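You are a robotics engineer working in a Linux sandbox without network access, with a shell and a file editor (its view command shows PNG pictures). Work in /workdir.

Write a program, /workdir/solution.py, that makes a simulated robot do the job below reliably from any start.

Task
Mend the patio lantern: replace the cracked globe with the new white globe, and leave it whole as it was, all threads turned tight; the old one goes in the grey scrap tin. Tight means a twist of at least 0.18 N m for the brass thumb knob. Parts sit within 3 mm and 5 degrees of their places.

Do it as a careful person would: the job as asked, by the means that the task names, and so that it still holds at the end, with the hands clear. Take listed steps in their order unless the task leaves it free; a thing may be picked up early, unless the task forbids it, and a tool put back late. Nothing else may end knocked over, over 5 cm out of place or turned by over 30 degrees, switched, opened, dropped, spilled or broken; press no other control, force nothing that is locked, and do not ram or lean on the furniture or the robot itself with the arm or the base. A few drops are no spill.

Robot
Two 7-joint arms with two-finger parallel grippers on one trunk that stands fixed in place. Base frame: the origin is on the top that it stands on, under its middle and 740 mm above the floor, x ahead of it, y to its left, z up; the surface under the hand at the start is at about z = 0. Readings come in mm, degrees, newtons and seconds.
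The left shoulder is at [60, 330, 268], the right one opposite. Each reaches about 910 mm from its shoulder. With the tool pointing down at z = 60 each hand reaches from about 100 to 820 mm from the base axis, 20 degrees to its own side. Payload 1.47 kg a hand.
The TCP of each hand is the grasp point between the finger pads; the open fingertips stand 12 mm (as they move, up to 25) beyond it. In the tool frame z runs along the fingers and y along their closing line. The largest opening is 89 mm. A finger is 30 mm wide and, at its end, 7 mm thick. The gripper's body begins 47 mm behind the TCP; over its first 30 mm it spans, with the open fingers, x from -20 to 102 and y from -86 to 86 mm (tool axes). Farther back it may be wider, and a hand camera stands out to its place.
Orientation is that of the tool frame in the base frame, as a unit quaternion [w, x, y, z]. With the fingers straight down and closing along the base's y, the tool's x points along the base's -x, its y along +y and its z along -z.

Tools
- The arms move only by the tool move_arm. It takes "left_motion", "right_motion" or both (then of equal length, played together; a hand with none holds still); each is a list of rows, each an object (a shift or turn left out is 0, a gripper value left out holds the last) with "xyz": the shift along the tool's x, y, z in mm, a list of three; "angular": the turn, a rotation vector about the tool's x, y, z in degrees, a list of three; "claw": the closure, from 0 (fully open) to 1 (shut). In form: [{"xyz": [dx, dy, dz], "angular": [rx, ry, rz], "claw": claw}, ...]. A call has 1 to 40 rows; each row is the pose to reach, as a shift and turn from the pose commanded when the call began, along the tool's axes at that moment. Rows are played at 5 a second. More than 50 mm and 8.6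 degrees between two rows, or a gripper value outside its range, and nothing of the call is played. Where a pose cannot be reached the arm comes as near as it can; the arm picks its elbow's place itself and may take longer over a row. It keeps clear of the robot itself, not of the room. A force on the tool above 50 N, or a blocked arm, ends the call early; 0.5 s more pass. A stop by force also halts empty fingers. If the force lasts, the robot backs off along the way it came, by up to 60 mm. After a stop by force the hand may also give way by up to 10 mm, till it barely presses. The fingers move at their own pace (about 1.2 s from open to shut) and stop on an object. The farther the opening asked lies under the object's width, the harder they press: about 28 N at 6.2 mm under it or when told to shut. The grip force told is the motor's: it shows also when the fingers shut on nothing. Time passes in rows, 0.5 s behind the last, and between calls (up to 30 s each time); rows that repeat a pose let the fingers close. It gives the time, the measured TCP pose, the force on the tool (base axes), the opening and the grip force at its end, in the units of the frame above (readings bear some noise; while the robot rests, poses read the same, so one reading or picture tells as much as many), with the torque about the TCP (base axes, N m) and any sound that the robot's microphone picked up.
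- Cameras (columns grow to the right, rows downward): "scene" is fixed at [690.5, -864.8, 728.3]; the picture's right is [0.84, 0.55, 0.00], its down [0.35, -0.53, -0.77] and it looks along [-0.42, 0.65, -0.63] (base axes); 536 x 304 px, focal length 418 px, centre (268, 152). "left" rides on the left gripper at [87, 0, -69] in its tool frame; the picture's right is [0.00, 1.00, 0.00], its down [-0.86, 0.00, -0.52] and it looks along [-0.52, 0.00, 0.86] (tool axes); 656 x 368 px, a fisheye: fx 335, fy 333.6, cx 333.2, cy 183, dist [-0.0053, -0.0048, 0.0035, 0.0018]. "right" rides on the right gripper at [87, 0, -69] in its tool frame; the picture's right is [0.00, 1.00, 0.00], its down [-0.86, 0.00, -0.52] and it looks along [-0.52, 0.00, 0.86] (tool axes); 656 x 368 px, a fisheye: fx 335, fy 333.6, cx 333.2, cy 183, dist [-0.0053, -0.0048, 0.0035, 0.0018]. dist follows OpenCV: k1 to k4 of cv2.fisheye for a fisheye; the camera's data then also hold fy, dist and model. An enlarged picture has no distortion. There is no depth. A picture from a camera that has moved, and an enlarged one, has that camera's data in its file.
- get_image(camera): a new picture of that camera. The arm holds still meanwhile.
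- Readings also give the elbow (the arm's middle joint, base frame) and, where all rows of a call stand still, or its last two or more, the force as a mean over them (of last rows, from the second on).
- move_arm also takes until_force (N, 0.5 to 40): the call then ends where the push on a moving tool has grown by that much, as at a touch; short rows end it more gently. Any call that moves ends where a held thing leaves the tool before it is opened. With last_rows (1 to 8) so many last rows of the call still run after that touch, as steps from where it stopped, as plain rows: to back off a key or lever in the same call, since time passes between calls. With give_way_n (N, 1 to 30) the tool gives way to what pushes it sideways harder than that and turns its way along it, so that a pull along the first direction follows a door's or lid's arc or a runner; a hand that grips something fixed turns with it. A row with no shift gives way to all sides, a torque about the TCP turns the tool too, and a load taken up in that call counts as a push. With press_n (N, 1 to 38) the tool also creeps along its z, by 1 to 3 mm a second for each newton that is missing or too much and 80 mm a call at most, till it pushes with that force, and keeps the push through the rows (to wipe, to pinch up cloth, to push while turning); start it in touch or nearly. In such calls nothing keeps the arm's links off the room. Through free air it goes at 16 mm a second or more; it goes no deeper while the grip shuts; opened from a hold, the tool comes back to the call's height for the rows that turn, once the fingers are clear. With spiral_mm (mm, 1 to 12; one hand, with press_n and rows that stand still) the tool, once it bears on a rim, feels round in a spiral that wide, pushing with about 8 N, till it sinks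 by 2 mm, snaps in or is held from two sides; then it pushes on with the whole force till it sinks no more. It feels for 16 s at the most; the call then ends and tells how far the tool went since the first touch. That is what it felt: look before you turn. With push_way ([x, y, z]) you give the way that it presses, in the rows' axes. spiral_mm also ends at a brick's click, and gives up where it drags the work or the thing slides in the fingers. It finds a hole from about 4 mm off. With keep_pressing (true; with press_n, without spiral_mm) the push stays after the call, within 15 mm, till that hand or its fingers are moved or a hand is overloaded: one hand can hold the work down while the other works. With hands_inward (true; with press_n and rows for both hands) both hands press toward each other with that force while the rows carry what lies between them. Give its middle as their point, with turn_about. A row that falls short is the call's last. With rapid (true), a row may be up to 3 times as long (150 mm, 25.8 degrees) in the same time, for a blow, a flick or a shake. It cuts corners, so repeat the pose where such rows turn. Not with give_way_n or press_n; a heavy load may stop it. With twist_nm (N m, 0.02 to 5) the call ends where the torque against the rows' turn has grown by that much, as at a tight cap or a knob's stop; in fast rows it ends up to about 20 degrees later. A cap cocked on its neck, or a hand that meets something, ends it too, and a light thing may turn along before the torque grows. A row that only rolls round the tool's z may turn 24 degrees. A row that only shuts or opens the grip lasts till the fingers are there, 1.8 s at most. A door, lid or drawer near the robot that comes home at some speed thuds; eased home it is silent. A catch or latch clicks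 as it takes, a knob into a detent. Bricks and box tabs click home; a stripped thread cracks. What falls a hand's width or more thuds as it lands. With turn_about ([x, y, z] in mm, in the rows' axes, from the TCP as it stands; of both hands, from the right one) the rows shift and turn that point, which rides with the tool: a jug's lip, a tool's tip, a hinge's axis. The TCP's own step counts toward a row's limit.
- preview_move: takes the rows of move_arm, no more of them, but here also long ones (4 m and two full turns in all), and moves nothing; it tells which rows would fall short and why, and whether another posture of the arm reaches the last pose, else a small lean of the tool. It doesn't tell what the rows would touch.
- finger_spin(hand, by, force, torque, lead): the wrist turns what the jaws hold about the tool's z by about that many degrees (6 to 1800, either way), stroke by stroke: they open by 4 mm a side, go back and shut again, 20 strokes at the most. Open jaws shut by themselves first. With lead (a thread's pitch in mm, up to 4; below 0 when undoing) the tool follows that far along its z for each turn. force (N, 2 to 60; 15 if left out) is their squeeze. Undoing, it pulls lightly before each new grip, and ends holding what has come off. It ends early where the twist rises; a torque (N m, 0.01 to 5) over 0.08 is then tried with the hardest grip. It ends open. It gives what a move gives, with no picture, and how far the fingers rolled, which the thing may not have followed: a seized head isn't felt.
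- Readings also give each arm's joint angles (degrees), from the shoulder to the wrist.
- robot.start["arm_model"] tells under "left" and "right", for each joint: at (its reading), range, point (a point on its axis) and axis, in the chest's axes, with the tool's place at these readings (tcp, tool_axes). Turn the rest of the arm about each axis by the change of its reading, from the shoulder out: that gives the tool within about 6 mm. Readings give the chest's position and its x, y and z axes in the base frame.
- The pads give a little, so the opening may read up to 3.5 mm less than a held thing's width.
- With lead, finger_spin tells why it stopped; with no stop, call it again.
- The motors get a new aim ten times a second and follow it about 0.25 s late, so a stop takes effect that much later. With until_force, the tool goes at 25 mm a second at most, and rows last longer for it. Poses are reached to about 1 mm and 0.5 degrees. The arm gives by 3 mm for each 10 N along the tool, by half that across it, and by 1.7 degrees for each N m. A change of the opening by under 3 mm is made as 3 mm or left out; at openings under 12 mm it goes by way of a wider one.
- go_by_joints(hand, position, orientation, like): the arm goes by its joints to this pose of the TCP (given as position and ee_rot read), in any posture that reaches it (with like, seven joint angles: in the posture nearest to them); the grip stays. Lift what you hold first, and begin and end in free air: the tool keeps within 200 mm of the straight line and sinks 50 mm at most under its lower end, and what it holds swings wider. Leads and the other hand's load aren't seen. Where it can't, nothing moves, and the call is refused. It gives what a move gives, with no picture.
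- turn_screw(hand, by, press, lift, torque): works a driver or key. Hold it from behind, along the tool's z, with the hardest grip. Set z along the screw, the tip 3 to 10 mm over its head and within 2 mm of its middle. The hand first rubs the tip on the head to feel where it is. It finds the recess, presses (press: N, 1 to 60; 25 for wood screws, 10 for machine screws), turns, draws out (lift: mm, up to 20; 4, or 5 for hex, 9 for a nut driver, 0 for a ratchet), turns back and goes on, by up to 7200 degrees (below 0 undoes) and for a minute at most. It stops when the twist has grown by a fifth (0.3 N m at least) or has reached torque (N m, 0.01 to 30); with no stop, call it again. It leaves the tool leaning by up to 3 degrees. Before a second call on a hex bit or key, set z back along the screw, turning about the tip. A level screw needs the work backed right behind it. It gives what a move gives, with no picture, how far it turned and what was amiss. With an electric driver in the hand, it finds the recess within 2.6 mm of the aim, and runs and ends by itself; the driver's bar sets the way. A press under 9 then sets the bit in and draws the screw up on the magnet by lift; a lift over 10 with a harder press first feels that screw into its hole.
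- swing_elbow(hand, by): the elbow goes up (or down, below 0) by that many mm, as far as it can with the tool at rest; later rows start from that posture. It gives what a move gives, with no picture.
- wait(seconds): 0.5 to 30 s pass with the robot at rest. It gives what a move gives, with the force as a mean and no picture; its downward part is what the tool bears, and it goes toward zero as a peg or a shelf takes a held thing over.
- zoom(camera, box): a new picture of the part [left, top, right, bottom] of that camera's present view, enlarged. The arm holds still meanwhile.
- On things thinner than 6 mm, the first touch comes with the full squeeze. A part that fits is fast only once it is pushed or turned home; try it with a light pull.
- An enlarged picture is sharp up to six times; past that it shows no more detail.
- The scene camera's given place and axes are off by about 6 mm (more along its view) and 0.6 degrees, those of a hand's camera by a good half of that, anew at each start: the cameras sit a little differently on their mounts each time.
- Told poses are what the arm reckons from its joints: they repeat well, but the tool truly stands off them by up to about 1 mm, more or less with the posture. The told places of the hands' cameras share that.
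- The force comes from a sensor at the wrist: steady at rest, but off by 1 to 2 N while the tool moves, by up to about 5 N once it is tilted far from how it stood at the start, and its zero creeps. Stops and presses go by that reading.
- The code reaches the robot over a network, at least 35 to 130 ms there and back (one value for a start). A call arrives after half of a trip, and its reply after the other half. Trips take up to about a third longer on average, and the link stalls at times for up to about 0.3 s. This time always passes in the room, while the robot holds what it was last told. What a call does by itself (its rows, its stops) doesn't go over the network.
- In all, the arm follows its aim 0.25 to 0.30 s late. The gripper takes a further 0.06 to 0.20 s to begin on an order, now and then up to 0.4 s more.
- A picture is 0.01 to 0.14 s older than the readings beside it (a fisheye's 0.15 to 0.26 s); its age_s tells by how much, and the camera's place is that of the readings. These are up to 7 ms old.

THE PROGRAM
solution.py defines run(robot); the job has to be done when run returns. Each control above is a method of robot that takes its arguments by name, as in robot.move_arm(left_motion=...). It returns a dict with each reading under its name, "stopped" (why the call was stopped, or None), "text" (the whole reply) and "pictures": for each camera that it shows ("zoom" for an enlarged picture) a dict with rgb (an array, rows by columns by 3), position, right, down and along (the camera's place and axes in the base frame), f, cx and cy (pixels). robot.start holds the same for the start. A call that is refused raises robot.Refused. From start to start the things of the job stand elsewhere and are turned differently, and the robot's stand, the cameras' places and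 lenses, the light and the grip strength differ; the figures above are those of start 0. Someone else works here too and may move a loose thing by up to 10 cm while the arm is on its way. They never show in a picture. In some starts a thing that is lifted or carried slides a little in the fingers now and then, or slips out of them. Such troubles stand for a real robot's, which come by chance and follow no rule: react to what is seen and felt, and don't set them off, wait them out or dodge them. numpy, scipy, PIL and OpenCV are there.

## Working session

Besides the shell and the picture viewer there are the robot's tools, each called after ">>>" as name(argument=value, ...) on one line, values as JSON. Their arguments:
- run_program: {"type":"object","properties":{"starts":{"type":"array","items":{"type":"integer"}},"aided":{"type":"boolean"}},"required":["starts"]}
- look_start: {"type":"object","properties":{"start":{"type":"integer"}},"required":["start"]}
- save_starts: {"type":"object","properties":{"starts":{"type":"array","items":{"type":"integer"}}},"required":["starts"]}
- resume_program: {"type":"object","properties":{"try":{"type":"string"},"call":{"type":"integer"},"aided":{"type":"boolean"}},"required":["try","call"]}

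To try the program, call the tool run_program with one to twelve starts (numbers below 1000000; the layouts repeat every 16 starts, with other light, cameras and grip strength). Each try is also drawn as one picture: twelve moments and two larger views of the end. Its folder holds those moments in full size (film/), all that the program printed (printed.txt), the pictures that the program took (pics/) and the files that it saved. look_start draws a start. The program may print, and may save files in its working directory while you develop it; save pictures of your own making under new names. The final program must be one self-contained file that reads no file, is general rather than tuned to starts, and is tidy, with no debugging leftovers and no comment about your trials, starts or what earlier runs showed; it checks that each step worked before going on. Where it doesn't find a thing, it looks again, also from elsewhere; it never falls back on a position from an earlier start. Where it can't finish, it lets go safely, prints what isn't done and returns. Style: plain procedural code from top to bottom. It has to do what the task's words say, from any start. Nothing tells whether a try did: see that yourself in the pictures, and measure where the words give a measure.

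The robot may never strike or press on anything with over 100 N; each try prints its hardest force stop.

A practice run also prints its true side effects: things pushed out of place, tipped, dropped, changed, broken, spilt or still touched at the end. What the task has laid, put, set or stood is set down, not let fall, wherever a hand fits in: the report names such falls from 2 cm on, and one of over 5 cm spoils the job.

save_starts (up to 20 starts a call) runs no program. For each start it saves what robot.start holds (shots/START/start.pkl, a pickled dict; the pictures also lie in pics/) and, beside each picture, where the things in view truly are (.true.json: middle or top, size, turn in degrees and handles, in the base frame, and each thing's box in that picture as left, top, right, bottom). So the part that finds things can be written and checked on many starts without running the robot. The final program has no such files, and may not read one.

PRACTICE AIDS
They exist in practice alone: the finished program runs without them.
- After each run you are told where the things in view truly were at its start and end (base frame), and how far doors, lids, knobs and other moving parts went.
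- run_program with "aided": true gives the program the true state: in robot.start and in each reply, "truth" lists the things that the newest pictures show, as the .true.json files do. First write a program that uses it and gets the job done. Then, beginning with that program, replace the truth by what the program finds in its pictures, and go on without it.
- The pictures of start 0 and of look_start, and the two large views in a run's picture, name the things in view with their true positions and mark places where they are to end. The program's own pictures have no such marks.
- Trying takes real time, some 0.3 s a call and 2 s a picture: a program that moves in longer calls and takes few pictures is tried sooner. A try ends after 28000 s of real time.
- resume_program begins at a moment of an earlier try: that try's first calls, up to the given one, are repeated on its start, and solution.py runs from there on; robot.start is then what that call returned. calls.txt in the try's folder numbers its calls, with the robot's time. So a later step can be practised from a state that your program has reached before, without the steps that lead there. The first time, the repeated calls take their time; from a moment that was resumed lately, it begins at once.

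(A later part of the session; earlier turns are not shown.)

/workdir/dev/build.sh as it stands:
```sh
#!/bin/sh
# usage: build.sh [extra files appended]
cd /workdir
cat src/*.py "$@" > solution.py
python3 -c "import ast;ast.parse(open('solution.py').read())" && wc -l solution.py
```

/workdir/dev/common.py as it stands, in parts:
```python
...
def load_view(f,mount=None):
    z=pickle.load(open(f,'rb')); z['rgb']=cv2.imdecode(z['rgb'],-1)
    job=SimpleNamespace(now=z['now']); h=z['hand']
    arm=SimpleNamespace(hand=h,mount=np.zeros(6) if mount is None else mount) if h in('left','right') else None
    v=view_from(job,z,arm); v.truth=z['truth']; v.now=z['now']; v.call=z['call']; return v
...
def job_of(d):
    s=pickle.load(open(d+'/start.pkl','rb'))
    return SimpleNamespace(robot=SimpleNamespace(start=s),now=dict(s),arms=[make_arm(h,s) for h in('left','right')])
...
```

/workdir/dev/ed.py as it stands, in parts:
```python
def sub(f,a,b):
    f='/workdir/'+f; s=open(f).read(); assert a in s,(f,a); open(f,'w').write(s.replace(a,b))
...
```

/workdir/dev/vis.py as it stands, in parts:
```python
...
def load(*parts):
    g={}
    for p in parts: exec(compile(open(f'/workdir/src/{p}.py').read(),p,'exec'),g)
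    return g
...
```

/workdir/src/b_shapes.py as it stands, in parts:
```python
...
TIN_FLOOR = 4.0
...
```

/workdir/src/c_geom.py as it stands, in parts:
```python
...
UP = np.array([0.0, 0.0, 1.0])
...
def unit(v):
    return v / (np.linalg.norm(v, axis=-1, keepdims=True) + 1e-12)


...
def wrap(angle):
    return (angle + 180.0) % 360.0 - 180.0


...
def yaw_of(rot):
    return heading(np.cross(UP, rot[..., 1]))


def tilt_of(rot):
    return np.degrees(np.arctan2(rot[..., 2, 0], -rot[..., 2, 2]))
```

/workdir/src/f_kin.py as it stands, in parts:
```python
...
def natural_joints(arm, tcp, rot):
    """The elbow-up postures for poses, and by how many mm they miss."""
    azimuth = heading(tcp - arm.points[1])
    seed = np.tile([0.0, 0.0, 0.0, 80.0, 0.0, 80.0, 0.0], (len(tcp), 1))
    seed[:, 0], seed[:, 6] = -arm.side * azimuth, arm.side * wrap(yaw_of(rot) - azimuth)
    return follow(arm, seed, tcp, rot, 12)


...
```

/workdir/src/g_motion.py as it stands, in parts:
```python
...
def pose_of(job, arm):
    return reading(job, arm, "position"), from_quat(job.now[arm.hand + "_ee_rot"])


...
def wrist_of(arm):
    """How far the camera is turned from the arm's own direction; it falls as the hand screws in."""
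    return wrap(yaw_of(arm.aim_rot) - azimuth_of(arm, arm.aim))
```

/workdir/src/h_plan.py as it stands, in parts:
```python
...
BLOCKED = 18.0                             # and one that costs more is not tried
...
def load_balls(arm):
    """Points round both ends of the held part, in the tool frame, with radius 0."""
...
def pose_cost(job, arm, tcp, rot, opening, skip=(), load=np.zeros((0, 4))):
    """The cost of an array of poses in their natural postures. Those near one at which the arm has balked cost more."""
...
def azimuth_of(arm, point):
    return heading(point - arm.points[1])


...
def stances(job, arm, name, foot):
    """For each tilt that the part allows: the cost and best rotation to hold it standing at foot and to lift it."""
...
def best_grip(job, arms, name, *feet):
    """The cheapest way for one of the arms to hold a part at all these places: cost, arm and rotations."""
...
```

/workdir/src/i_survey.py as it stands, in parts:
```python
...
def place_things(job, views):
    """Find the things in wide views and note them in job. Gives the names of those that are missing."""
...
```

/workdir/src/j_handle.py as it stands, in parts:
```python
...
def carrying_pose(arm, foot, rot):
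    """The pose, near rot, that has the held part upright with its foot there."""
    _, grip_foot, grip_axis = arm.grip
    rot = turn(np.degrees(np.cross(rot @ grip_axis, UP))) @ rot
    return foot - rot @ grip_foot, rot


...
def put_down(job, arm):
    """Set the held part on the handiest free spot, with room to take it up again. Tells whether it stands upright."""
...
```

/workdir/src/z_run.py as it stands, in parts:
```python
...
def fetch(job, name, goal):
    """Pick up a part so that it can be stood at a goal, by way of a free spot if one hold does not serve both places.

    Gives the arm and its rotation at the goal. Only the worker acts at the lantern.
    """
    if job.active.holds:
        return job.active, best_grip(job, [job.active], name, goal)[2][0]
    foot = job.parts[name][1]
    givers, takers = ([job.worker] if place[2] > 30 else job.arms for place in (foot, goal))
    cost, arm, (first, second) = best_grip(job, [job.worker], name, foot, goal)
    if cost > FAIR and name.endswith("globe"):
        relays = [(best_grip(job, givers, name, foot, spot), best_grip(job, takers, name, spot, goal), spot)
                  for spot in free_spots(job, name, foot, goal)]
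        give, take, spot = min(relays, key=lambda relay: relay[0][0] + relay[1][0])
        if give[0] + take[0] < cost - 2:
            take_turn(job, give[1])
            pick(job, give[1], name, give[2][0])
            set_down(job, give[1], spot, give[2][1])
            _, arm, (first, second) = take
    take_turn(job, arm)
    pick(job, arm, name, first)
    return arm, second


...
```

```bash
cd /workdir; cat src/g_motion.py src/f_kin.py
```

```text
# ---------------------------------------------------------------- moving and looking
# A pose is (tcp, rot). arm.aim and arm.aim_rot follow the pose that the arm was last told.

GIVE = np.array([0.15, 0.15, 0.3])    # mm that the upright tool yields for each newton


class Mishap(Exception):
    """A step went wrong and can be tried again. Its arguments: what happened, then the things that are in doubt."""


class NoWay(Mishap):
    """The arm cannot get to a pose."""


class Failure(Exception):
    """The job cannot go on."""


def call(job, name, **arguments):
    try:
        reply = getattr(job.robot, name)(**arguments)
    except job.robot.Refused as refusal:
        raise Mishap("%s was refused: %s" % (name, refusal))
    job.now.update(reply)
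    return reply


def reading(job, arm, name):
    return np.array(job.now[arm.hand + "_" + name], float)


def pose_of(job, arm):
    return reading(job, arm, "position"), from_quat(job.now[arm.hand + "_ee_rot"])


def claw_for(opening):
    return float(np.interp(opening, [0, 12.9, 26.9, 44.6, 58, 70.8, 88.8], [1, 0.85, 0.7, 0.5, 0.35, 0.2, 0]))


def line(start, end, mm, degrees=8.0):
    """Poses on the straight way from start (left out) to end."""
    swing = Rotation.from_matrix(start[1].T @ end[1]).as_rotvec(degrees=True)
    count = int(np.ceil(max(np.linalg.norm(end[0] - start[0]) / mm, np.linalg.norm(swing) / degrees, 1)))
    return [(start[0] + (end[0] - start[0]) * f, start[1] @ turn(swing * f)) for f in np.arange(1, count + 1) / count]


def rows_for(arm, poses, opening=None):
    claw = {} if opening is None else {"claw": claw_for(opening)}
    return [{"xyz": ((tcp - arm.aim) @ arm.aim_rot).tolist(), **claw,
             "angular": Rotation.from_matrix(arm.aim_rot.T @ rot).as_rotvec(degrees=True).tolist()}
            for tcp, rot in poses]


def play(job, arm, poses, opening=None, **options):
    """Move through the poses. Tells whether the last one was reached without a stop."""
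    arm.last_open = opening or arm.last_open
    for first in range(0, len(poses), 40):
        chunk = poses[first:first + 40]
        reply = call(job, "move_arm", **{arm.hand + "_motion": rows_for(arm, chunk, opening)}, **options)
        arm.aim, arm.aim_rot = chunk[-1]
        balked = "out of reach" in reply["text"] or "blocked" in (reply["stopped"] or "")
        if balked or reply["stopped"]:
            arm.aim, arm.aim_rot = pose_of(job, arm)
            if balked and np.linalg.norm(arm.aim - poses[-1][0]) > 5:
                arm.balks += [(arm.aim, arm.aim_rot), poses[-1]]
            return False
    return True


def move(job, arm, tcp, rot=None, mm=35.0, stay=0, opening=None, **options):
    """Move straight to a pose and stay there for some rows."""
    end = np.array(tcp, float), arm.aim_rot if rot is None else rot
    return play(job, arm, line((arm.aim, arm.aim_rot), end, mm) + [end] * stay, opening, **options)


def settle(job, arm, tcp, rot=None, tries=3):
    """Come down onto a pose in free air, and again while the readings show a miss."""
    rot = arm.aim_rot if rot is None else rot
    for _ in range(tries):
        play(job, arm, line((arm.aim, arm.aim_rot), (tcp + 4 * UP, rot), 35.0) + [(tcp, rot)] * 2)
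        now, now_rot = pose_of(job, arm)
        lean = Rotation.from_matrix(now_rot @ arm.aim_rot.T).as_rotvec(degrees=True)
        arm.aim, arm.aim_rot = arm.aim + 0.75 * (now - arm.aim), turn(0.75 * lean) @ arm.aim_rot
        if np.linalg.norm((now - tcp) * [1, 1, 0.5]) < 0.5:
            break
    arm.zero, arm.zero_twist = reading(job, arm, "wrist_force"), reading(job, arm, "wrist_torque")[2]


def felt(job, arm):
    """The force on the tool, less what it read when it last settled in free air."""
    return reading(job, arm, "wrist_force") - arm.zero


def set_fingers(job, arm, opening):
    arm.last_open = opening or arm.last_open
    call(job, "move_arm", **{arm.hand + "_motion": [{"claw": claw_for(opening)}]})


def go_by_joints(job, arm, tcp, rot, joints=None):
    """Go to a pose in a given posture, or else in the natural one."""
    joints = natural_joints(arm, tcp[None], rot[None])[0][0] if joints is None else joints
    call(job, "go_by_joints", hand=arm.hand, position=tcp.tolist(), orientation=to_quat(rot), like=joints.tolist())
    arm.aim, arm.aim_rot = pose_of(job, arm)


def straighten(job, arm):
    """Swing the elbow toward its natural place as far as it will go, in steps so short that the tool hardly moves."""
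    tcp, rot, before = arm.aim, arm.aim_rot, np.inf
    while True:
        joints = reading(job, arm, "joint angles")[None]
        if is_flipped(joints[0]):
            raise Mishap("the arm is in an awkward posture")
        (drift,), natural = drift_of(arm, joints)
        if not 25 < drift < before - 3:
            return
        step, before = (natural - joints) * min(25.0 / abs(natural - joints).max(), 1.0), drift
        try:
            go_by_joints(job, arm, tcp, rot, follow(arm, joints + step, tcp[None], rot[None])[0][0])
        except Mishap:
            return


def view_from(job, picture, arm=None):
    """A picture with its camera's data, ready for measuring."""
    view = SimpleNamespace(
        at=np.array(picture["position"], float), dist=picture.get("dist"),
        axes=unit(np.array([picture[k] for k in ("right", "down", "along")])).T,
        focal=np.array([picture["f"], picture.get("fy", picture["f"])]),
        centre=np.array([picture["cx"], picture["cy"]]), rgb=picture["rgb"], hand=arm and arm.hand,
        tone=cv2.GaussianBlur(np.log(picture["rgb"].astype(np.float32) + 20), (0, 0), 1.0))
    if arm:
        view.tcp, view.rot = pose_of(job, arm)
        view.opening = float(reading(job, arm, "opening"))
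        remount(view, arm.mount)
    return view


def look(job, arm):
    """A wide view from a hand's camera."""
    return view_from(job, call(job, "get_image", camera=arm.hand)["pictures"][arm.hand], arm)


def look_closely(job, arm, bodies, margin):
    """An enlarged view of the bodies with a margin round them."""
    rims = [foot + np.array(ring(bulk(shape)[0] + margin, 0, bulk(shape)[1])) @ frame_of(axis).T
            for shape, foot, axis in bodies]
    rows, cols = job.robot.start["pictures"][arm.hand]["rgb"].shape[:2]
    pixels = np.clip(project(view_from_mount(job, arm), np.vstack(rims)), 0, [cols, rows])
    half = np.clip(np.ptp(pixels, axis=0).max() / 2, 30, rows / 2 - 1)
    middle = np.clip((pixels.min(0) + pixels.max(0)) / 2, half, [cols - half, rows - half])
    box = np.concatenate([middle - half, middle + half]).tolist()
    return view_from(job, call(job, "zoom", camera=arm.hand, box=box)["pictures"]["zoom"], arm)


def view_from_mount(job, arm):
    """Where the hand's camera now is, without a picture."""
    start = job.robot.start
    view = view_from(job, start["pictures"][arm.hand])
    tcp, rot = pose_of(job, arm)
    change = rot @ from_quat(start[arm.hand + "_ee_rot"]).T
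    view.at, view.axes = tcp + change @ (view.at - start[arm.hand + "_position"]), change @ view.axes
    return view


def unfold(job):
    """Raise both hands apart, turning their cameras outward."""
    ways = {}
    for arm in job.arms:
        tcp, rot = arm.aim + [0, 0, max(420 - arm.aim[2], 10)], arm.aim_rot
        end = np.array([480.0, 230.0 * arm.side, 460.0])
        unwind = arm.side * reading(job, arm, "joint angles")[6]
        ways[arm.hand] = [(arm.aim + (tcp - arm.aim) * f, rot) for f in np.linspace(0.2, 1, 5)]
        ways[arm.hand] += [(tcp + (end - tcp) * f, rot @ turn([0, 0, unwind * f])) for f in np.linspace(0.05, 1, 20)]
    call(job, "move_arm", **{arm.hand + "_motion": rows_for(arm, ways[arm.hand]) for arm in job.arms})
    for arm in job.arms:
        arm.aim, arm.aim_rot = pose_of(job, arm)


def roll(job, arm, degrees, step=23.0, **options):
    """Turn the tool about its own axis; positive screws in."""
    count = int(np.ceil(abs(degrees) / step))
    poses = [(arm.aim, arm.aim_rot @ turn([0, 0, degrees * (k + 1) / count])) for k in range(count)]
    return play(job, arm, poses, **options)


def wrist_of(arm):
    """How far the camera is turned from the arm's own direction; it falls as the hand screws in."""
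    return wrap(yaw_of(arm.aim_rot) - azimuth_of(arm, arm.aim))

# ---------------------------------------------------------------- the arms' kinematics
# All of these take many postures at once: joints has the shape (n, 7).


def forward(arm, joints):
    """Points on the joint axes, the axes, and the TCP with its rotation."""
    rot, shift = np.tile(np.eye(3), (len(joints), 1, 1)), np.zeros((len(joints), 3))
    points, axes = [], []
    for point, axis, angle in zip(arm.points, arm.axes, np.radians(joints - arm.at).T[..., None, None]):
        points.append(rot @ point + shift)
        axes.append(rot @ axis)
        cross = np.cross(np.eye(3), axis)
        rot = rot @ (np.eye(3) + np.sin(angle) * cross + (1 - np.cos(angle)) * (cross @ cross))
        shift = points[-1] - rot @ point
    return np.stack(points, 1), np.stack(axes, 1), rot @ arm.model_tcp + shift, rot @ arm.model_rot


def follow(arm, joints, tcp, rot, rounds=3):
    """Joints that reach the poses with the least motion, as the arm moves them, and the miss in mm."""
    lever = 250.0
    for k in range(rounds + 1):
        points, axes, now, now_rot = forward(arm, joints)
        miss = np.hstack([tcp - now, lever * Rotation.from_matrix(rot @ now_rot.transpose(0, 2, 1)).as_rotvec()])
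        if k == rounds:
            return joints, np.linalg.norm(miss, axis=1)
        columns = np.concatenate([np.cross(axes, now[:, None] - points), lever * axes], 2)
        damped = columns.transpose(0, 2, 1) @ columns + 100.0 * np.eye(6)
        step = np.degrees(columns @ np.linalg.solve(damped, miss[..., None]))[..., 0]
        step /= np.maximum(abs(step).max(1, keepdims=True) / 25.0, 1.0)
        joints = np.clip(joints + step, *arm.limits.T)


def make_arm(hand, start):
    model = start["arm_model"][hand]
    chest, tilt = np.array(start["chest position"]), np.array(start["chest axes"])
    return SimpleNamespace(
        hand=hand, side=1.0 if hand == "left" else -1.0, at=np.array(model["at"]), limits=np.array(model["range"]),
        points=np.array(model["point"]) @ tilt + chest, axes=unit(np.array(model["axis"]) @ tilt),
        model_tcp=np.array(model["tcp"]) @ tilt + chest,
        model_rot=Rotation.from_matrix((np.array(model["tool_axes"]) @ tilt).T).as_matrix(),
        aim=np.array(start[hand + "_position"], float), aim_rot=from_quat(start[hand + "_ee_rot"]),
        mount=np.zeros(6), zero=np.zeros(3), zero_twist=0.0, balks=[],
        holds=None, grip=None, width=0.0, askew=False, leeway=0.0, last_open=89.0)


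def link_balls(arm, joints):
    """Centres (n, m, 3) and radii (m) of balls that cover the arm: six for the upper arm, then elbow to wrist."""
    points, axes, _, _ = forward(arm, joints)
    shoulder, upper, elbow, wrist, flange = (points[:, k] for k in (1, 2, 3, 5, 6))
    knee = wrist - axes[:, 4] * ((wrist - elbow) * axes[:, 4]).sum(1, keepdims=True)
    inward = -arm.side * axes[:, 1]
    centres = [shoulder + f * (upper - shoulder) + mm * inward
               for f, mm in ((0, 0), (0, 62), (0.28, 55), (0.45, 10), (0.7, 0), (1, 0))]
    centres += [elbow, elbow + 55 * arm.side * axes[:, 3]]
    centres += [knee + f * (wrist - knee) for f in (0.2, 0.4, 0.6, 0.8, 1.0)] + [(wrist + flange) / 2, flange]
    return np.stack(centres, 1), np.array([65, 58, 60, 65, 60, 70, 90, 70, 75, 55, 60, 70, 70, 65, 55.0])


def natural_joints(arm, tcp, rot):
    """The elbow-up postures for poses, and by how many mm they miss."""
    azimuth = heading(tcp - arm.points[1])
    seed = np.tile([0.0, 0.0, 0.0, 80.0, 0.0, 80.0, 0.0], (len(tcp), 1))
    seed[:, 0], seed[:, 6] = -arm.side * azimuth, arm.side * wrap(yaw_of(rot) - azimuth)
    return follow(arm, seed, tcp, rot, 12)


def drift_of(arm, joints):
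    """How far, in mm, the arm in these postures is from its natural ones; and those."""
    natural, _ = natural_joints(arm, *forward(arm, joints)[2:])
    return np.linalg.norm(link_balls(arm, joints)[0] - link_balls(arm, natural)[0], axis=-1).max(1), natural


def is_flipped(joints):
    """Whether the elbow or the wrist has gone through its straight position."""
    return joints[3] < 12 or joints[5] < -10 or abs(joints[4]) > 130


def hand_balls(opening):
    """Balls (x, y, z, radius in the tool frame) that cover gripper and camera; fingers first."""
    y, tip = opening / 2, tip_reach(opening)
    balls = [(x, s * (y + 4), tip - 8, 8) for x in (-8, 8) for s in (-1, 1)]
    balls += [(0, s * (y + 6), tip - 32, 16) for s in (-1, 1)] + [(0, s * (y + 20), tip - 62, 22) for s in (-1, 1)]
    balls += [(0, s * 28, -95, 42) for s in (-1, 1)] + [(0, 0, -135, 50), (87, 0, -72, 24), (68, 0, -105, 30)]
    return np.array(balls, float)
```

```bash
cd /workdir; cat > dev/o1.py <<'EOF'
exec(open('/workdir/dev/common.py').read())
d='/workdir/runs/061_start2130'
F=sorted(glob.glob(d+'/v*.pkl')); job=job_of(d); assert not place_things(job,[load_view(f) for f in F[:6]])
C=pickle.load(open(d+'/calls.pkl','rb'))
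for c in C[:194]: job.now.update({k:v for k,v in c['r'].items() if k not in('pictures',)})
for a in job.arms: a.aim,a.aim_rot=pose_of(job,a)
arm=job.worker=job.active=job.arms[0]
print(job.tin, arm.aim, tilt_of(arm.aim_rot), wrist_of(arm), job.leaflet, job.parts['new globe'])
for n,p in (('knob',[344,205,0]),('hood',[414,108,0]),('guard',[342,298,0])): job.parts[n]=n,np.array(p,float),UP
T=job.tin[1]+UP*TIN_FLOOR; f=job.parts['old globe'][1]
print('fresh both', best_grip(job,[arm],'old globe',f,T)[0], 'tilt',tilt_of(best_grip(job,[arm],'old globe',f,T)[2][0]), 'tin only', [best_grip(job,[a],'old globe',T)[0] for a in job.arms])
print(stances(job,arm,'old globe',T)[0])
arm.holds='old globe'; arm.width=44; arm.grip=('globe',np.array([-20.9,0,73.1]),unit(np.array([np.sin(np.radians(20)),0,-np.cos(np.radians(20))])))
c,_,(rot,)=best_grip(job,[arm],'old globe',T); print('held',c,tilt_of(rot),wrap(yaw_of(rot)-azimuth_of(arm,T)))
tcp,r=carrying_pose(arm,job.tin[1]+UP*46,rot)
print(pose_cost(job,arm,tcp[None],r[None],44,['old globe'],load_balls(arm)), natural_joints(arm,tcp[None],r[None]))
EOF
python3 dev/o1.py
```

```text
('tin', array([802.1, -23. ,   0. ]), array([1., 0., 0.])) [710.4 128.9 258.8] 19.92157047923956 -50.79259469028568 (array([ 658.2, -270. ,    0. ]), 180.0) ('globe', array([552.6, 129.9,   0. ]), array([0., 0., 1.]))
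fresh both 1.830346497569089 tilt 29.999999999999996 tin only [1.01, 0.5646967127219772]
[4643.2 1302.3  123.     1.2    1.     1.6]
held 122.97276183345048 20.0 0.0
[55.8] (array([[25.4, 71.2, -0. , 29.4,  0. , 59.2, -0. ]]), array([14.5]))
```

```bash
cd /workdir; python3 - <<'EOF'
exec(open('/workdir/dev/ed.py').read())
sub('z_run.py','''    if job.active.holds:
        return job.active, best_grip(job, [job.active], name, goal)[2][0]
''','''    if job.active.holds:
        cost, arm, (rot,) = best_grip(job, [job.active], name, goal)
        if cost < BLOCKED:
            return arm, rot
        put_down(job, arm)
''')
EOF
cat dev/ed.py; head -30 src/z_run.py; sh dev/build.sh dev/trace.py dev/x_upset.py dev/wrap.py
```

```text
def sub(f,a,b):
    f='/workdir/'+f; s=open(f).read(); assert a in s,(f,a); open(f,'w').write(s.replace(a,b))
def cut(f,a,b,new):
    f='/workdir/'+f; s=open(f).read(); i=s.index(a); j=s.index(b,i) if b else len(s); open(f,'w').write(s[:i]+new+s[j:])

# ---------------------------------------------------------------- the job


def fetch(job, name, goal):
    """Pick up a part so that it can be stood at a goal, by way of a free spot if one hold does not serve both places.

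    Gives the arm and its rotation at the goal. Only the worker acts at the lantern.
    """
    if job.active.holds:
        return job.active, best_grip(job, [job.active], name, goal)[2][0]
    foot = job.parts[name][1]
    givers, takers = ([job.worker] if place[2] > 30 else job.arms for place in (foot, goal))
    cost, arm, (first, second) = best_grip(job, [job.worker], name, foot, goal)
    if cost > FAIR and name.endswith("globe"):
        relays = [(best_grip(job, givers, name, foot, spot), best_grip(job, takers, name, spot, goal), spot)
                  for spot in free_spots(job, name, foot, goal)]
        give, take, spot = min(relays, key=lambda relay: relay[0][0] + relay[1][0])
        if give[0] + take[0] < cost - 2:
            take_turn(job, give[1])
            pick(job, give[1], name, give[2][0])
            set_down(job, give[1], spot, give[2][1])
            _, arm, (first, second) = take
    take_turn(job, arm)
    pick(job, arm, name, first)
    return arm, second


def lay_aside(job, name):
    """Take a part off the lantern and stand it on a free spot."""
2061 solution.pyTraceback (most recent call last):
  File "<stdin>", line 2, in <module>
  File "<string>", line 2, in sub
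FileNotFoundError: [Errno 2] No such file or directory: '/workdir/z_run.py'
```

```bash
cd /workdir; python3 - <<'EOF'
exec(open('/workdir/dev/ed.py').read())
sub('src/z_run.py','''    if job.active.holds:
        return job.active, best_grip(job, [job.active], name, goal)[2][0]
''','''    if job.active.holds:
        cost, arm, (rot,) = best_grip(job, [job.active], name, goal)
        if cost < BLOCKED:
            return arm, rot
        put_down(job, arm)
''')
EOF
sed -n 8,18p src/z_run.py; sh dev/build.sh dev/trace.py dev/x_upset.py dev/wrap.py
```

```text
    Gives the arm and its rotation at the goal. Only the worker acts at the lantern.
    """
    if job.active.holds:
        cost, arm, (rot,) = best_grip(job, [job.active], name, goal)
        if cost < BLOCKED:
            return arm, rot
        put_down(job, arm)
    foot = job.parts[name][1]
    givers, takers = ([job.worker] if place[2] > 30 else job.arms for place in (foot, goal))
    cost, arm, (first, second) = best_grip(job, [job.worker], name, foot, goal)
    if cost > FAIR and name.endswith("globe"):
2064 solution.py
```

>>> run_program(starts=[2130], aided=true)

```text
start 2130: the program ran to its end; ended at 1055 s after 590 calls; force stops 0; side effects: none; picture: runs/063_start2130/film.png
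truly, at the start (base frame, mm): lantern base middle [473.0, 282.0, 74.0], turned 80.0 degrees; new white globe middle [546.0, 124.0, 35.0], turned -10.0 degrees; wire guard middle [473.0, 282.0, 82.0], turned 80.0 degrees; lantern hood middle [473.0, 282.0, 131.0], turned 80.0 degrees; brass thumb knob middle [473.0, 282.0, 151.0], turned 80.0 degrees; cracked globe middle [473.0, 282.0, 79.0], turned 80.0 degrees; lantern scrap top [800.0, -20.0, 4.0], turned 180.0 degrees; lantern leaflet middle [654.0, -266.0, 133.0], turned -179.0 degrees
truly, at the end (base frame, mm): lantern base middle [458.0, 283.0, 74.0], turned 84.0 degrees; new white globe middle [458.0, 283.0, 79.0], turned 8.0 degrees; wire guard middle [459.0, 283.0, 82.0], turned 83.0 degrees; lantern hood middle [457.0, 283.0, 131.0], turned 180.0 degrees; brass thumb knob middle [458.0, 283.0, 151.0], turned -141.0 degrees; cracked globe middle [799.0, -21.0, 39.0], turned 62.0 degrees; lantern scrap top [800.0, -20.0, 4.0], turned 180.0 degrees
```

```bash
cd /workdir; grep -n -i "trying\|SPOILT\|put_down\|DONE\|stopped\|done" runs/063_start2130/log.txt | cut -c1-160; cp -r src bak/src_0130; sh dev/build.sh; awk 'length>120' solution.py | head; python3 - <<'EOF'
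import ast,re
s=open('/workdir/solution.py').read(); t=ast.parse(s)
names=[n.name for n in t.body if isinstance(n,(ast.FunctionDef,ast.ClassDef))]+[x.id for n in t.body if isinstance(n,ast.Assign) for tt in n.targets for x in ast.walk(tt) if isinstance(x,ast.Name)]
for n in t.body:
    if isinstance(n,ast.Import): names+=[(a.asname or a.name) for a in n.names]
    if isinstance(n,ast.ImportFrom): names+=[(a.asname or a.name) for a in n.names]
print('unused',[n for n in names if len(re.findall(r'\b'+n+r'\b',s))<2])
import builtins
known=set(names)|set(dir(builtins))
for f in t.body:
    if isinstance(f,ast.FunctionDef):
        stores={x.id for x in ast.walk(f) if isinstance(x,ast.Name) and isinstance(x.ctx,ast.Store)}|{a.arg for x in ast.walk(f) if isinstance(x,ast.arguments) for a in x.args+([x.vararg] if x.vararg else [])+([x.kwarg] if x.kwarg else [])}|{x.name for x in ast.walk(f) if isinstance(x,(ast.FunctionDef,ast.ExceptHandler)) and x is not f}
        loads={x.id for x in ast.walk(f) if isinstance(x,ast.Name) and isinstance(x.ctx,ast.Load)}
        if loads-stores-known: print(f.name,'undefined',loads-stores-known)
        u={x for x in stores-loads if x and x!='_'}
        if u: print(f.name,'unused locals',u)
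EOF
```

```text
1:#15 t24 survey  DONE
2:SPOILT tin [-55.4 64.5 0.0]
45:#140 t213 unscrew  DONE
49:#148 t225 put_down True tilt 0 w90
50:#148 t225 lay_aside knob DONE
56:#162 t248 put_down True tilt 0 w-0
57:#162 t248 lay_aside hood DONE
64:#177 t276 put_down True tilt 10 w45
65:#177 t276 lay_aside guard DONE
72:trying again: the tin is not where it was
74:#194 t310 find_again tin DONE
78:#202 t328 put_down True tilt 20 w-45
85:#217 t349 discard_globe  DONE
86:SPOILT lantern [-48.6 35.2 0.0]
93:trying again: the lantern is not where it was
97:#238 t388 find_again base DONE
106:#251 t403 put_on new globe DONE
118:#270 t434 put_on guard DONE
122:SPOILT hood
123:trying again: dropped on purpose
126:#294 t483 find_again hood DONE
129:#296 t499 find_again guard DONE
137:#311 t522 put_on hood DONE
138:SPOILT knob [65.9 -209.9 0.0]
139:#311 t522 put_on hood DONE
142:trying again: the knob is not where it was
156:#405 t772 find_again knob DONE
159:#407 t781 find_again hood DONE
160:#407 t781 put_on hood DONE
224:#585 t1045 screw_on  DONE
227:done: the lantern is whole with its new globe, and the cracked one is in the tin
1927 solution.py
unused []
```

>>> run_program(starts=[6000,6001,6002,6003,6004,6005,6006,6007,6008,6009,6010,6011])

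```text
start 6000: the program ran to its end; ended at 581 s after 369 calls; force stops 0; side effects: none; picture: runs/064_start6000/film.png
truly, at the start (base frame, mm): lantern base middle [411.0, -463.0, 74.0], turned -177.0 degrees; new white globe middle [497.0, -229.0, 35.0], turned -18.0 degrees; wire guard middle [411.0, -463.0, 82.0], turned -177.0 degrees; lantern hood middle [411.0, -463.0, 131.0], turned -177.0 degrees; brass thumb knob middle [411.0, -463.0, 151.0], turned -177.0 degrees; cracked globe middle [411.0, -463.0, 79.0], turned -177.0 degrees; lantern scrap top [226.0, 14.0, 4.0], turned -45.0 degrees; lantern leaflet middle [583.0, -19.0, 133.0], turned -31.0 degrees; grey scrap tin middle [226.0, 14.0, 15.0], turned -45.0 degrees
truly, at the end (base frame, mm): lantern base middle [403.0, -454.0, 74.0], turned -163.0 degrees; new white globe middle [404.0, -454.0, 79.0], turned -37.0 degrees; wire guard middle [404.0, -455.0, 82.0], turned -165.0 degrees; lantern hood middle [403.0, -453.0, 131.0], turned -150.0 degrees; brass thumb knob middle [403.0, -454.0, 151.0], turned -112.0 degrees; cracked globe middle [227.0, 14.0, 39.0], turned -92.0 degrees; lantern scrap top [226.0, 14.0, 4.0], turned -45.0 degrees
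done: the lantern is whole with its new globe, and the cracked one is in the tin

start 6001: the program ran to its end; ended at 652 s after 404 calls; force stops 0; side effects: none; picture: runs/064_start6001/film.png
truly, at the start (base frame, mm): lantern base middle [686.0, -191.0, 74.0], turned -82.0 degrees; new white globe middle [798.0, 72.0, 35.0], turned 34.0 degrees; wire guard middle [686.0, -191.0, 82.0], turned -82.0 degrees; lantern hood middle [686.0, -191.0, 131.0], turned -82.0 degrees; brass thumb knob middle [686.0, -191.0, 151.0], turned -82.0 degrees; cracked globe middle [686.0, -191.0, 79.0], turned -82.0 degrees; lantern scrap top [300.0, 20.0, 4.0], turned 0.0 degrees; grey scrap tin middle [300.0, 20.0, 15.0], turned 0.0 degrees
truly, at the end (base frame, mm): lantern base middle [686.0, -191.0, 74.0], turned -83.0 degrees; new white globe middle [686.0, -191.0, 79.0], turned -15.0 degrees; wire guard middle [687.0, -191.0, 82.0], turned -81.0 degrees; lantern hood middle [687.0, -191.0, 131.0], turned -80.0 degrees; brass thumb knob middle [686.0, -191.0, 151.0], turned -32.0 degrees; cracked globe middle [299.0, 23.0, 39.0], turned -38.0 degrees; lantern scrap top [300.0, 20.0, 4.0], turned 0.0 degrees
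trying again: the guard is not where it was
done: the lantern is whole with its new globe, and the cracked one is in the tin

start 6002: the program ran to its end; ended at 602 s after 376 calls; force stops 0; side effects: none; picture: runs/064_start6002/film.png
truly, at the start (base frame, mm): lantern base middle [473.0, 282.0, 74.0], turned 80.0 degrees; new white globe middle [546.0, 124.0, 35.0], turned -10.0 degrees; wire guard middle [473.0, 282.0, 82.0], turned 80.0 degrees; lantern hood middle [473.0, 282.0, 131.0], turned 80.0 degrees; brass thumb knob middle [473.0, 282.0, 151.0], turned 80.0 degrees; cracked globe middle [473.0, 282.0, 79.0], turned 80.0 degrees; lantern scrap top [800.0, -20.0, 4.0], turned 180.0 degrees; lantern leaflet middle [654.0, -266.0, 133.0], turned -179.0 degrees
truly, at the end (base frame, mm): lantern base middle [461.0, 286.0, 74.0], turned 77.0 degrees; new white globe middle [461.0, 286.0, 79.0], turned 5.0 degrees; wire guard middle [461.0, 286.0, 82.0], turned 78.0 degrees; lantern hood middle [461.0, 286.0, 131.0], turned 94.0 degrees; brass thumb knob middle [461.0, 286.0, 151.0], turned -151.0 degrees; cracked globe middle [801.0, -20.0, 39.0], turned 108.0 degrees; lantern scrap top [800.0, -20.0, 4.0], turned 180.0 degrees
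done: the lantern is whole with its new globe, and the cracked one is in the tin

start 6003: the program ran to its end; ended at 551 s after 361 calls; force stops 0; side effects: none; picture: runs/064_start6003/film.png
truly, at the start (base frame, mm): lantern base middle [172.0, -136.0, 74.0], turned -130.0 degrees; new white globe middle [408.0, -148.0, 35.0], turned -77.0 degrees; wire guard middle [172.0, -136.0, 82.0], turned -130.0 degrees; lantern hood middle [172.0, -136.0, 131.0], turned -130.0 degrees; brass thumb knob middle [172.0, -136.0, 151.0], turned -130.0 degrees; cracked globe middle [172.0, -136.0, 79.0], turned -130.0 degrees; lantern scrap top [370.0, 250.0, 4.0], turned -90.0 degrees; lantern leaflet middle [591.0, -60.0, 133.0], turned -94.0 degrees; grey scrap tin middle [370.0, 250.0, 15.0], turned -90.0 degrees
truly, at the end (base frame, mm): lantern base middle [174.0, -127.0, 74.0], turned -137.0 degrees; new white globe middle [173.0, -127.0, 79.0], turned -107.0 degrees; wire guard middle [173.0, -128.0, 82.0], turned -137.0 degrees; lantern hood middle [174.0, -127.0, 131.0], turned -105.0 degrees; brass thumb knob middle [174.0, -127.0, 151.0], turned -32.0 degrees; cracked globe middle [371.0, 251.0, 39.0], turned -68.0 degrees; lantern scrap top [370.0, 250.0, 4.0], turned -90.0 degrees
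done: the lantern is whole with its new globe, and the cracked one is in the tin

start 6004: the program ran to its end; ended at 603 s after 373 calls; force stops 0; side effects: none; picture: runs/064_start6004/film.png
truly, at the start (base frame, mm): lantern base middle [555.0, -119.0, 74.0], turned -107.0 degrees; new white globe middle [662.0, -231.0, 35.0], turned 7.0 degrees; wire guard middle [555.0, -119.0, 82.0], turned -107.0 degrees; lantern hood middle [555.0, -119.0, 131.0], turned -107.0 degrees; brass thumb knob middle [555.0, -119.0, 151.0], turned -107.0 degrees; cracked globe middle [555.0, -119.0, 79.0], turned -107.0 degrees; lantern scrap top [200.0, 20.0, 4.0], turned 0.0 degrees; lantern leaflet middle [360.0, 325.0, 133.0], turned 12.0 degrees; grey scrap tin middle [200.0, 20.0, 15.0], turned 0.0 degrees
truly, at the end (base frame, mm): lantern base middle [544.0, -129.0, 74.0], turned -103.0 degrees; new white globe middle [544.0, -129.0, 79.0], turned 29.0 degrees; wire guard middle [545.0, -129.0, 82.0], turned -104.0 degrees; lantern hood middle [544.0, -129.0, 131.0], turned -99.0 degrees; brass thumb knob middle [544.0, -129.0, 151.0], turned -33.0 degrees; cracked globe middle [199.0, 21.0, 39.0], turned -65.0 degrees; lantern scrap top [200.0, 20.0, 4.0], turned 0.0 degrees
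done: the lantern is whole with its new globe, and the cracked one is in the tin

start 6005: the program ran to its end; ended at 594 s after 366 calls; force stops 0; side effects: none; picture: runs/064_start6005/film.png
truly, at the start (base frame, mm): lantern base middle [314.0, -326.0, 74.0], turned 177.0 degrees; new white globe middle [375.0, -169.0, 35.0], turned -166.0 degrees; wire guard middle [314.0, -326.0, 82.0], turned 177.0 degrees; lantern hood middle [314.0, -326.0, 131.0], turned 177.0 degrees; brass thumb knob middle [314.0, -326.0, 151.0], turned 177.0 degrees; cracked globe middle [314.0, -326.0, 79.0], turned 177.0 degrees; lantern scrap top [370.0, 250.0, 4.0], turned -90.0 degrees; lantern leaflet middle [589.0, -54.0, 133.0], turned -96.0 degrees
truly, at the end (base frame, mm): lantern base middle [306.0, -320.0, 74.0], turned 163.0 degrees; new white globe middle [306.0, -320.0, 79.0], turned 152.0 degrees; wire guard middle [307.0, -321.0, 82.0], turned 163.0 degrees; lantern hood middle [307.0, -321.0, 131.0], turned -176.0 degrees; brass thumb knob middle [306.0, -320.0, 151.0], turned -58.0 degrees; cracked globe middle [372.0, 247.0, 39.0], turned -121.0 degrees; lantern scrap top [370.0, 250.0, 4.0], turned -90.0 degrees
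done: the lantern is whole with its new globe, and the cracked one is in the tin

start 6006: the program ran to its end; ended at 588 s after 364 calls; force stops 0; side effects: none; picture: runs/064_start6006/film.png
truly, at the start (base frame, mm): lantern base middle [386.0, 208.0, 74.0], turned 66.0 degrees; new white globe middle [432.0, 96.0, 35.0], turned -92.0 degrees; wire guard middle [386.0, 208.0, 82.0], turned 66.0 degrees; lantern hood middle [386.0, 208.0, 131.0], turned 66.0 degrees; brass thumb knob middle [386.0, 208.0, 151.0], turned 66.0 degrees; cracked globe middle [386.0, 208.0, 79.0], turned 66.0 degrees; lantern scrap top [800.0, -20.0, 4.0], turned 180.0 degrees
truly, at the end (base frame, mm): lantern base middle [372.0, 214.0, 74.0], turned 65.0 degrees; new white globe middle [373.0, 214.0, 79.0], turned -82.0 degrees; wire guard middle [373.0, 214.0, 82.0], turned 65.0 degrees; lantern hood middle [373.0, 214.0, 131.0], turned 83.0 degrees; brass thumb knob middle [372.0, 214.0, 151.0], turned -163.0 degrees; cracked globe middle [800.0, -20.0, 39.0], turned 107.0 degrees; lantern scrap top [800.0, -20.0, 4.0], turned 180.0 degrees
done: the lantern is whole with its new globe, and the cracked one is in the tin

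start 6007: the program ran to its end; ended at 557 s after 365 calls; force stops 0; side effects: none; picture: runs/064_start6007/film.png
truly, at the start (base frame, mm): lantern base middle [437.0, 253.0, 74.0], turned 43.0 degrees; new white globe middle [337.0, 26.0, 35.0], turned 20.0 degrees; wire guard middle [437.0, 253.0, 82.0], turned 43.0 degrees; lantern hood middle [437.0, 253.0, 131.0], turned 43.0 degrees; brass thumb knob middle [437.0, 253.0, 151.0], turned 43.0 degrees; cracked globe middle [437.0, 253.0, 79.0], turned 43.0 degrees; lantern scrap top [800.0, -20.0, 4.0], turned 180.0 degrees; lantern leaflet middle [472.0, -314.0, 133.0], turned -161.0 degrees
truly, at the end (base frame, mm): lantern base middle [424.0, 265.0, 74.0], turned 37.0 degrees; new white globe middle [423.0, 265.0, 79.0], turned 46.0 degrees; wire guard middle [424.0, 266.0, 82.0], turned 34.0 degrees; lantern hood middle [423.0, 265.0, 131.0], turned 64.0 degrees; brass thumb knob middle [424.0, 265.0, 151.0], turned 166.0 degrees; cracked globe middle [802.0, -22.0, 39.0], turned 78.0 degrees; lantern scrap top [800.0, -20.0, 4.0], turned 180.0 degrees
done: the lantern is whole with its new globe, and the cracked one is in the tin

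start 6008: the program ran to its end; ended at 588 s after 367 calls; force stops 0; side effects: none; picture: runs/064_start6008/film.png
truly, at the start (base frame, mm): lantern base middle [164.0, -194.0, 74.0], turned -131.0 degrees; new white globe middle [345.0, -194.0, 35.0], turned 4.0 degrees; wire guard middle [164.0, -194.0, 82.0], turned -131.0 degrees; lantern hood middle [164.0, -194.0, 131.0], turned -131.0 degrees; brass thumb knob middle [164.0, -194.0, 151.0], turned -131.0 degrees; cracked globe middle [164.0, -194.0, 79.0], turned -131.0 degrees; lantern scrap top [370.0, 150.0, 4.0], turned -90.0 degrees; lantern leaflet middle [649.0, -43.0, 133.0], turned -85.0 degrees; grey scrap tin middle [370.0, 150.0, 15.0], turned -90.0 degrees
truly, at the end (base frame, mm): lantern base middle [153.0, -198.0, 74.0], turned -139.0 degrees; new white globe middle [153.0, -198.0, 79.0], turned -55.0 degrees; wire guard middle [154.0, -199.0, 82.0], turned 102.0 degrees; lantern hood middle [153.0, -198.0, 131.0], turned -120.0 degrees; brass thumb knob middle [153.0, -198.0, 151.0], turned -45.0 degrees; cracked globe middle [369.0, 152.0, 39.0], turned -21.0 degrees; lantern scrap top [370.0, 150.0, 4.0], turned -90.0 degrees
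done: the lantern is whole with its new globe, and the cracked one is in the tin

start 6009: the program ran to its end; ended at 634 s after 394 calls; force stops 0; side effects: none; picture: runs/064_start6009/film.png
truly, at the start (base frame, mm): lantern base middle [568.0, -305.0, 74.0], turned -63.0 degrees; new white globe middle [726.0, -52.0, 35.0], turned 1.0 degrees; wire guard middle [568.0, -305.0, 82.0], turned -63.0 degrees; lantern hood middle [568.0, -305.0, 131.0], turned -63.0 degrees; brass thumb knob middle [568.0, -305.0, 151.0], turned -63.0 degrees; cracked globe middle [568.0, -305.0, 79.0], turned -63.0 degrees; lantern scrap top [300.0, 20.0, 4.0], turned 0.0 degrees; grey scrap tin middle [300.0, 20.0, 15.0], turned 0.0 degrees; lantern leaflet middle [432.0, 325.0, 133.0], turned -11.0 degrees
truly, at the end (base frame, mm): lantern base middle [562.0, -302.0, 74.0], turned -54.0 degrees; new white globe middle [562.0, -302.0, 79.0], turned -16.0 degrees; wire guard middle [563.0, -302.0, 82.0], turned -55.0 degrees; lantern hood middle [563.0, -302.0, 131.0], turned -26.0 degrees; brass thumb knob middle [562.0, -302.0, 151.0], turned 30.0 degrees; cracked globe middle [298.0, 24.0, 39.0], turned -14.0 degrees; lantern scrap top [300.0, 20.0, 4.0], turned 0.0 degrees
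trying again: the hood slipped out
trying again: the new globe is not where it was
done: the lantern is whole with its new globe, and the cracked one is in the tin

start 6010: the program ran to its end; ended at 727 s after 427 calls; force stops 0; side effects: none; picture: runs/064_start6010/film.png
truly, at the start (base frame, mm): lantern base middle [627.0, -292.0, 74.0], turned -74.0 degrees; new white globe middle [669.0, 117.0, 35.0], turned 164.0 degrees; wire guard middle [627.0, -292.0, 82.0], turned -74.0 degrees; lantern hood middle [627.0, -292.0, 131.0], turned -74.0 degrees; brass thumb knob middle [627.0, -292.0, 151.0], turned -74.0 degrees; cracked globe middle [627.0, -292.0, 79.0], turned -74.0 degrees; lantern scrap top [300.0, 20.0, 4.0], turned 0.0 degrees; grey scrap tin middle [300.0, 20.0, 15.0], turned 0.0 degrees; lantern leaflet middle [420.0, 357.0, 133.0], turned -5.0 degrees
truly, at the end (base frame, mm): lantern base middle [623.0, -287.0, 74.0], turned -81.0 degrees; new white globe middle [623.0, -287.0, 79.0], turned 126.0 degrees; wire guard middle [624.0, -286.0, 82.0], turned -80.0 degrees; lantern hood middle [624.0, -286.0, 131.0], turned -50.0 degrees; brass thumb knob middle [623.0, -287.0, 151.0], turned 47.0 degrees; cracked globe middle [301.0, 20.0, 39.0], turned -19.0 degrees; lantern scrap top [300.0, 20.0, 4.0], turned 0.0 degrees
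trying again: the knob slipped out
trying again: the knob is not where it was
done: the lantern is whole with its new globe, and the cracked one is in the tin

start 6011: the program ran to its end; ended at 665 s after 416 calls; force stops 0; side effects: none; picture: runs/064_start6011/film.png
truly, at the start (base frame, mm): lantern base middle [237.0, 109.0, 74.0], turned 48.0 degrees; new white globe middle [519.0, -103.0, 35.0], turned -68.0 degrees; wire guard middle [237.0, 109.0, 82.0], turned 48.0 degrees; lantern hood middle [237.0, 109.0, 131.0], turned 48.0 degrees; brass thumb knob middle [237.0, 109.0, 151.0], turned 48.0 degrees; cracked globe middle [237.0, 109.0, 79.0], turned 48.0 degrees; lantern scrap top [800.0, -20.0, 4.0], turned 180.0 degrees
truly, at the end (base frame, mm): lantern base middle [231.0, 107.0, 74.0], turned 57.0 degrees; new white globe middle [232.0, 107.0, 79.0], turned -24.0 degrees; wire guard middle [232.0, 108.0, 82.0], turned 58.0 degrees; lantern hood middle [231.0, 108.0, 131.0], turned 97.0 degrees; brass thumb knob middle [231.0, 107.0, 151.0], turned 112.0 degrees; cracked globe middle [801.0, -19.0, 39.0], turned 42.0 degrees; lantern scrap top [800.0, -20.0, 4.0], turned -180.0 degrees
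trying again: the guard slipped out
trying again: the hood slipped out
done: the lantern is whole with its new globe, and the cracked one is in the tin
```

View /workdir/runs/064_start6011/film.png

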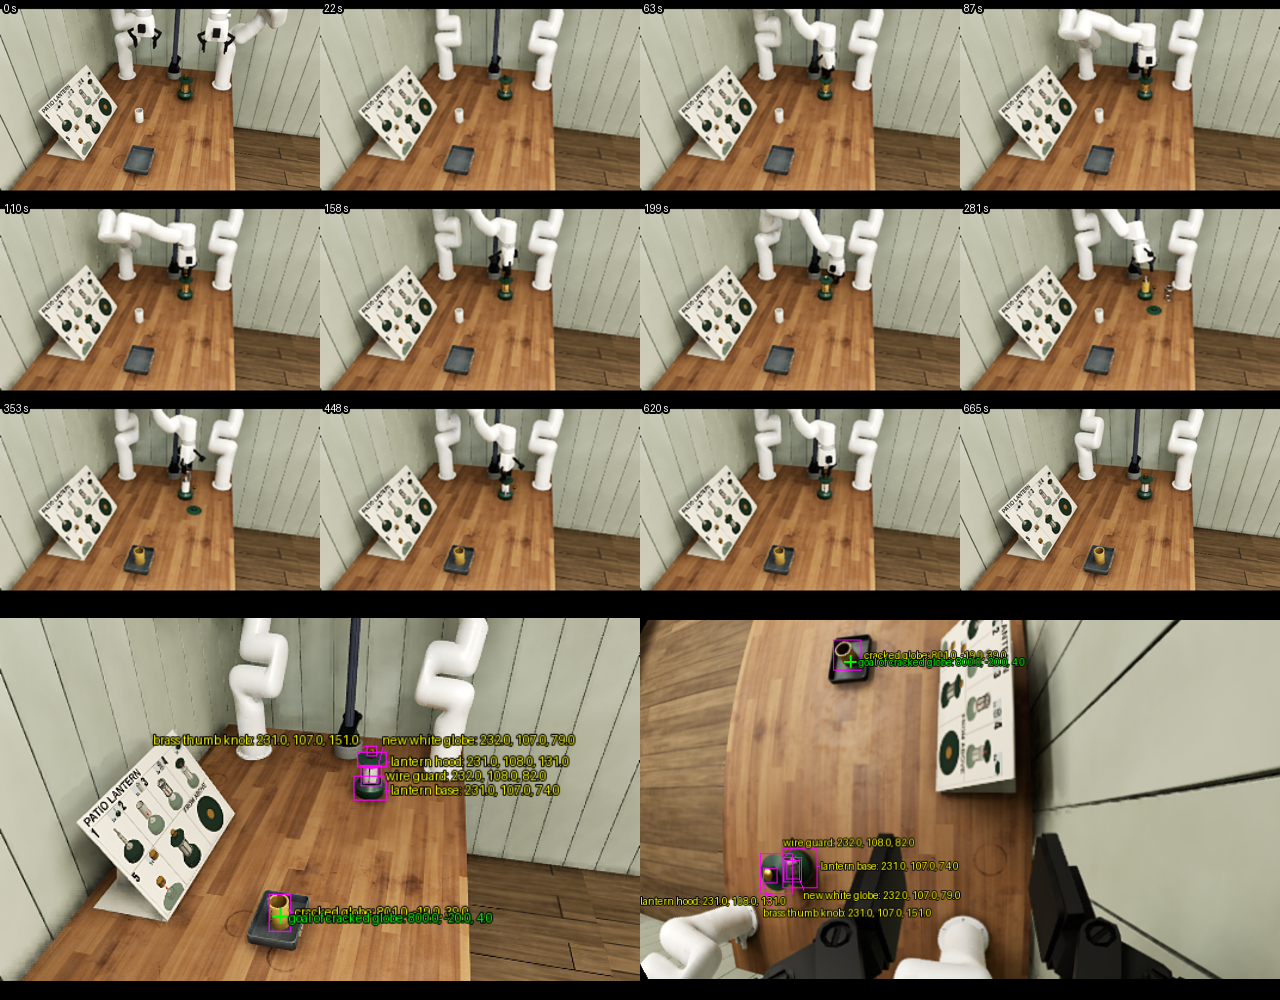

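```bash
cd /workdir; ls runs/064_start6011 | head; cat runs/064_start6011/printed.txt
```

```text
calls.txt
film
film.png
pics
printed.txt
solution.py
trying again: the guard slipped out
trying again: the hood slipped out
done: the lantern is whole with its new globe, and the cracked one is in the tin
```

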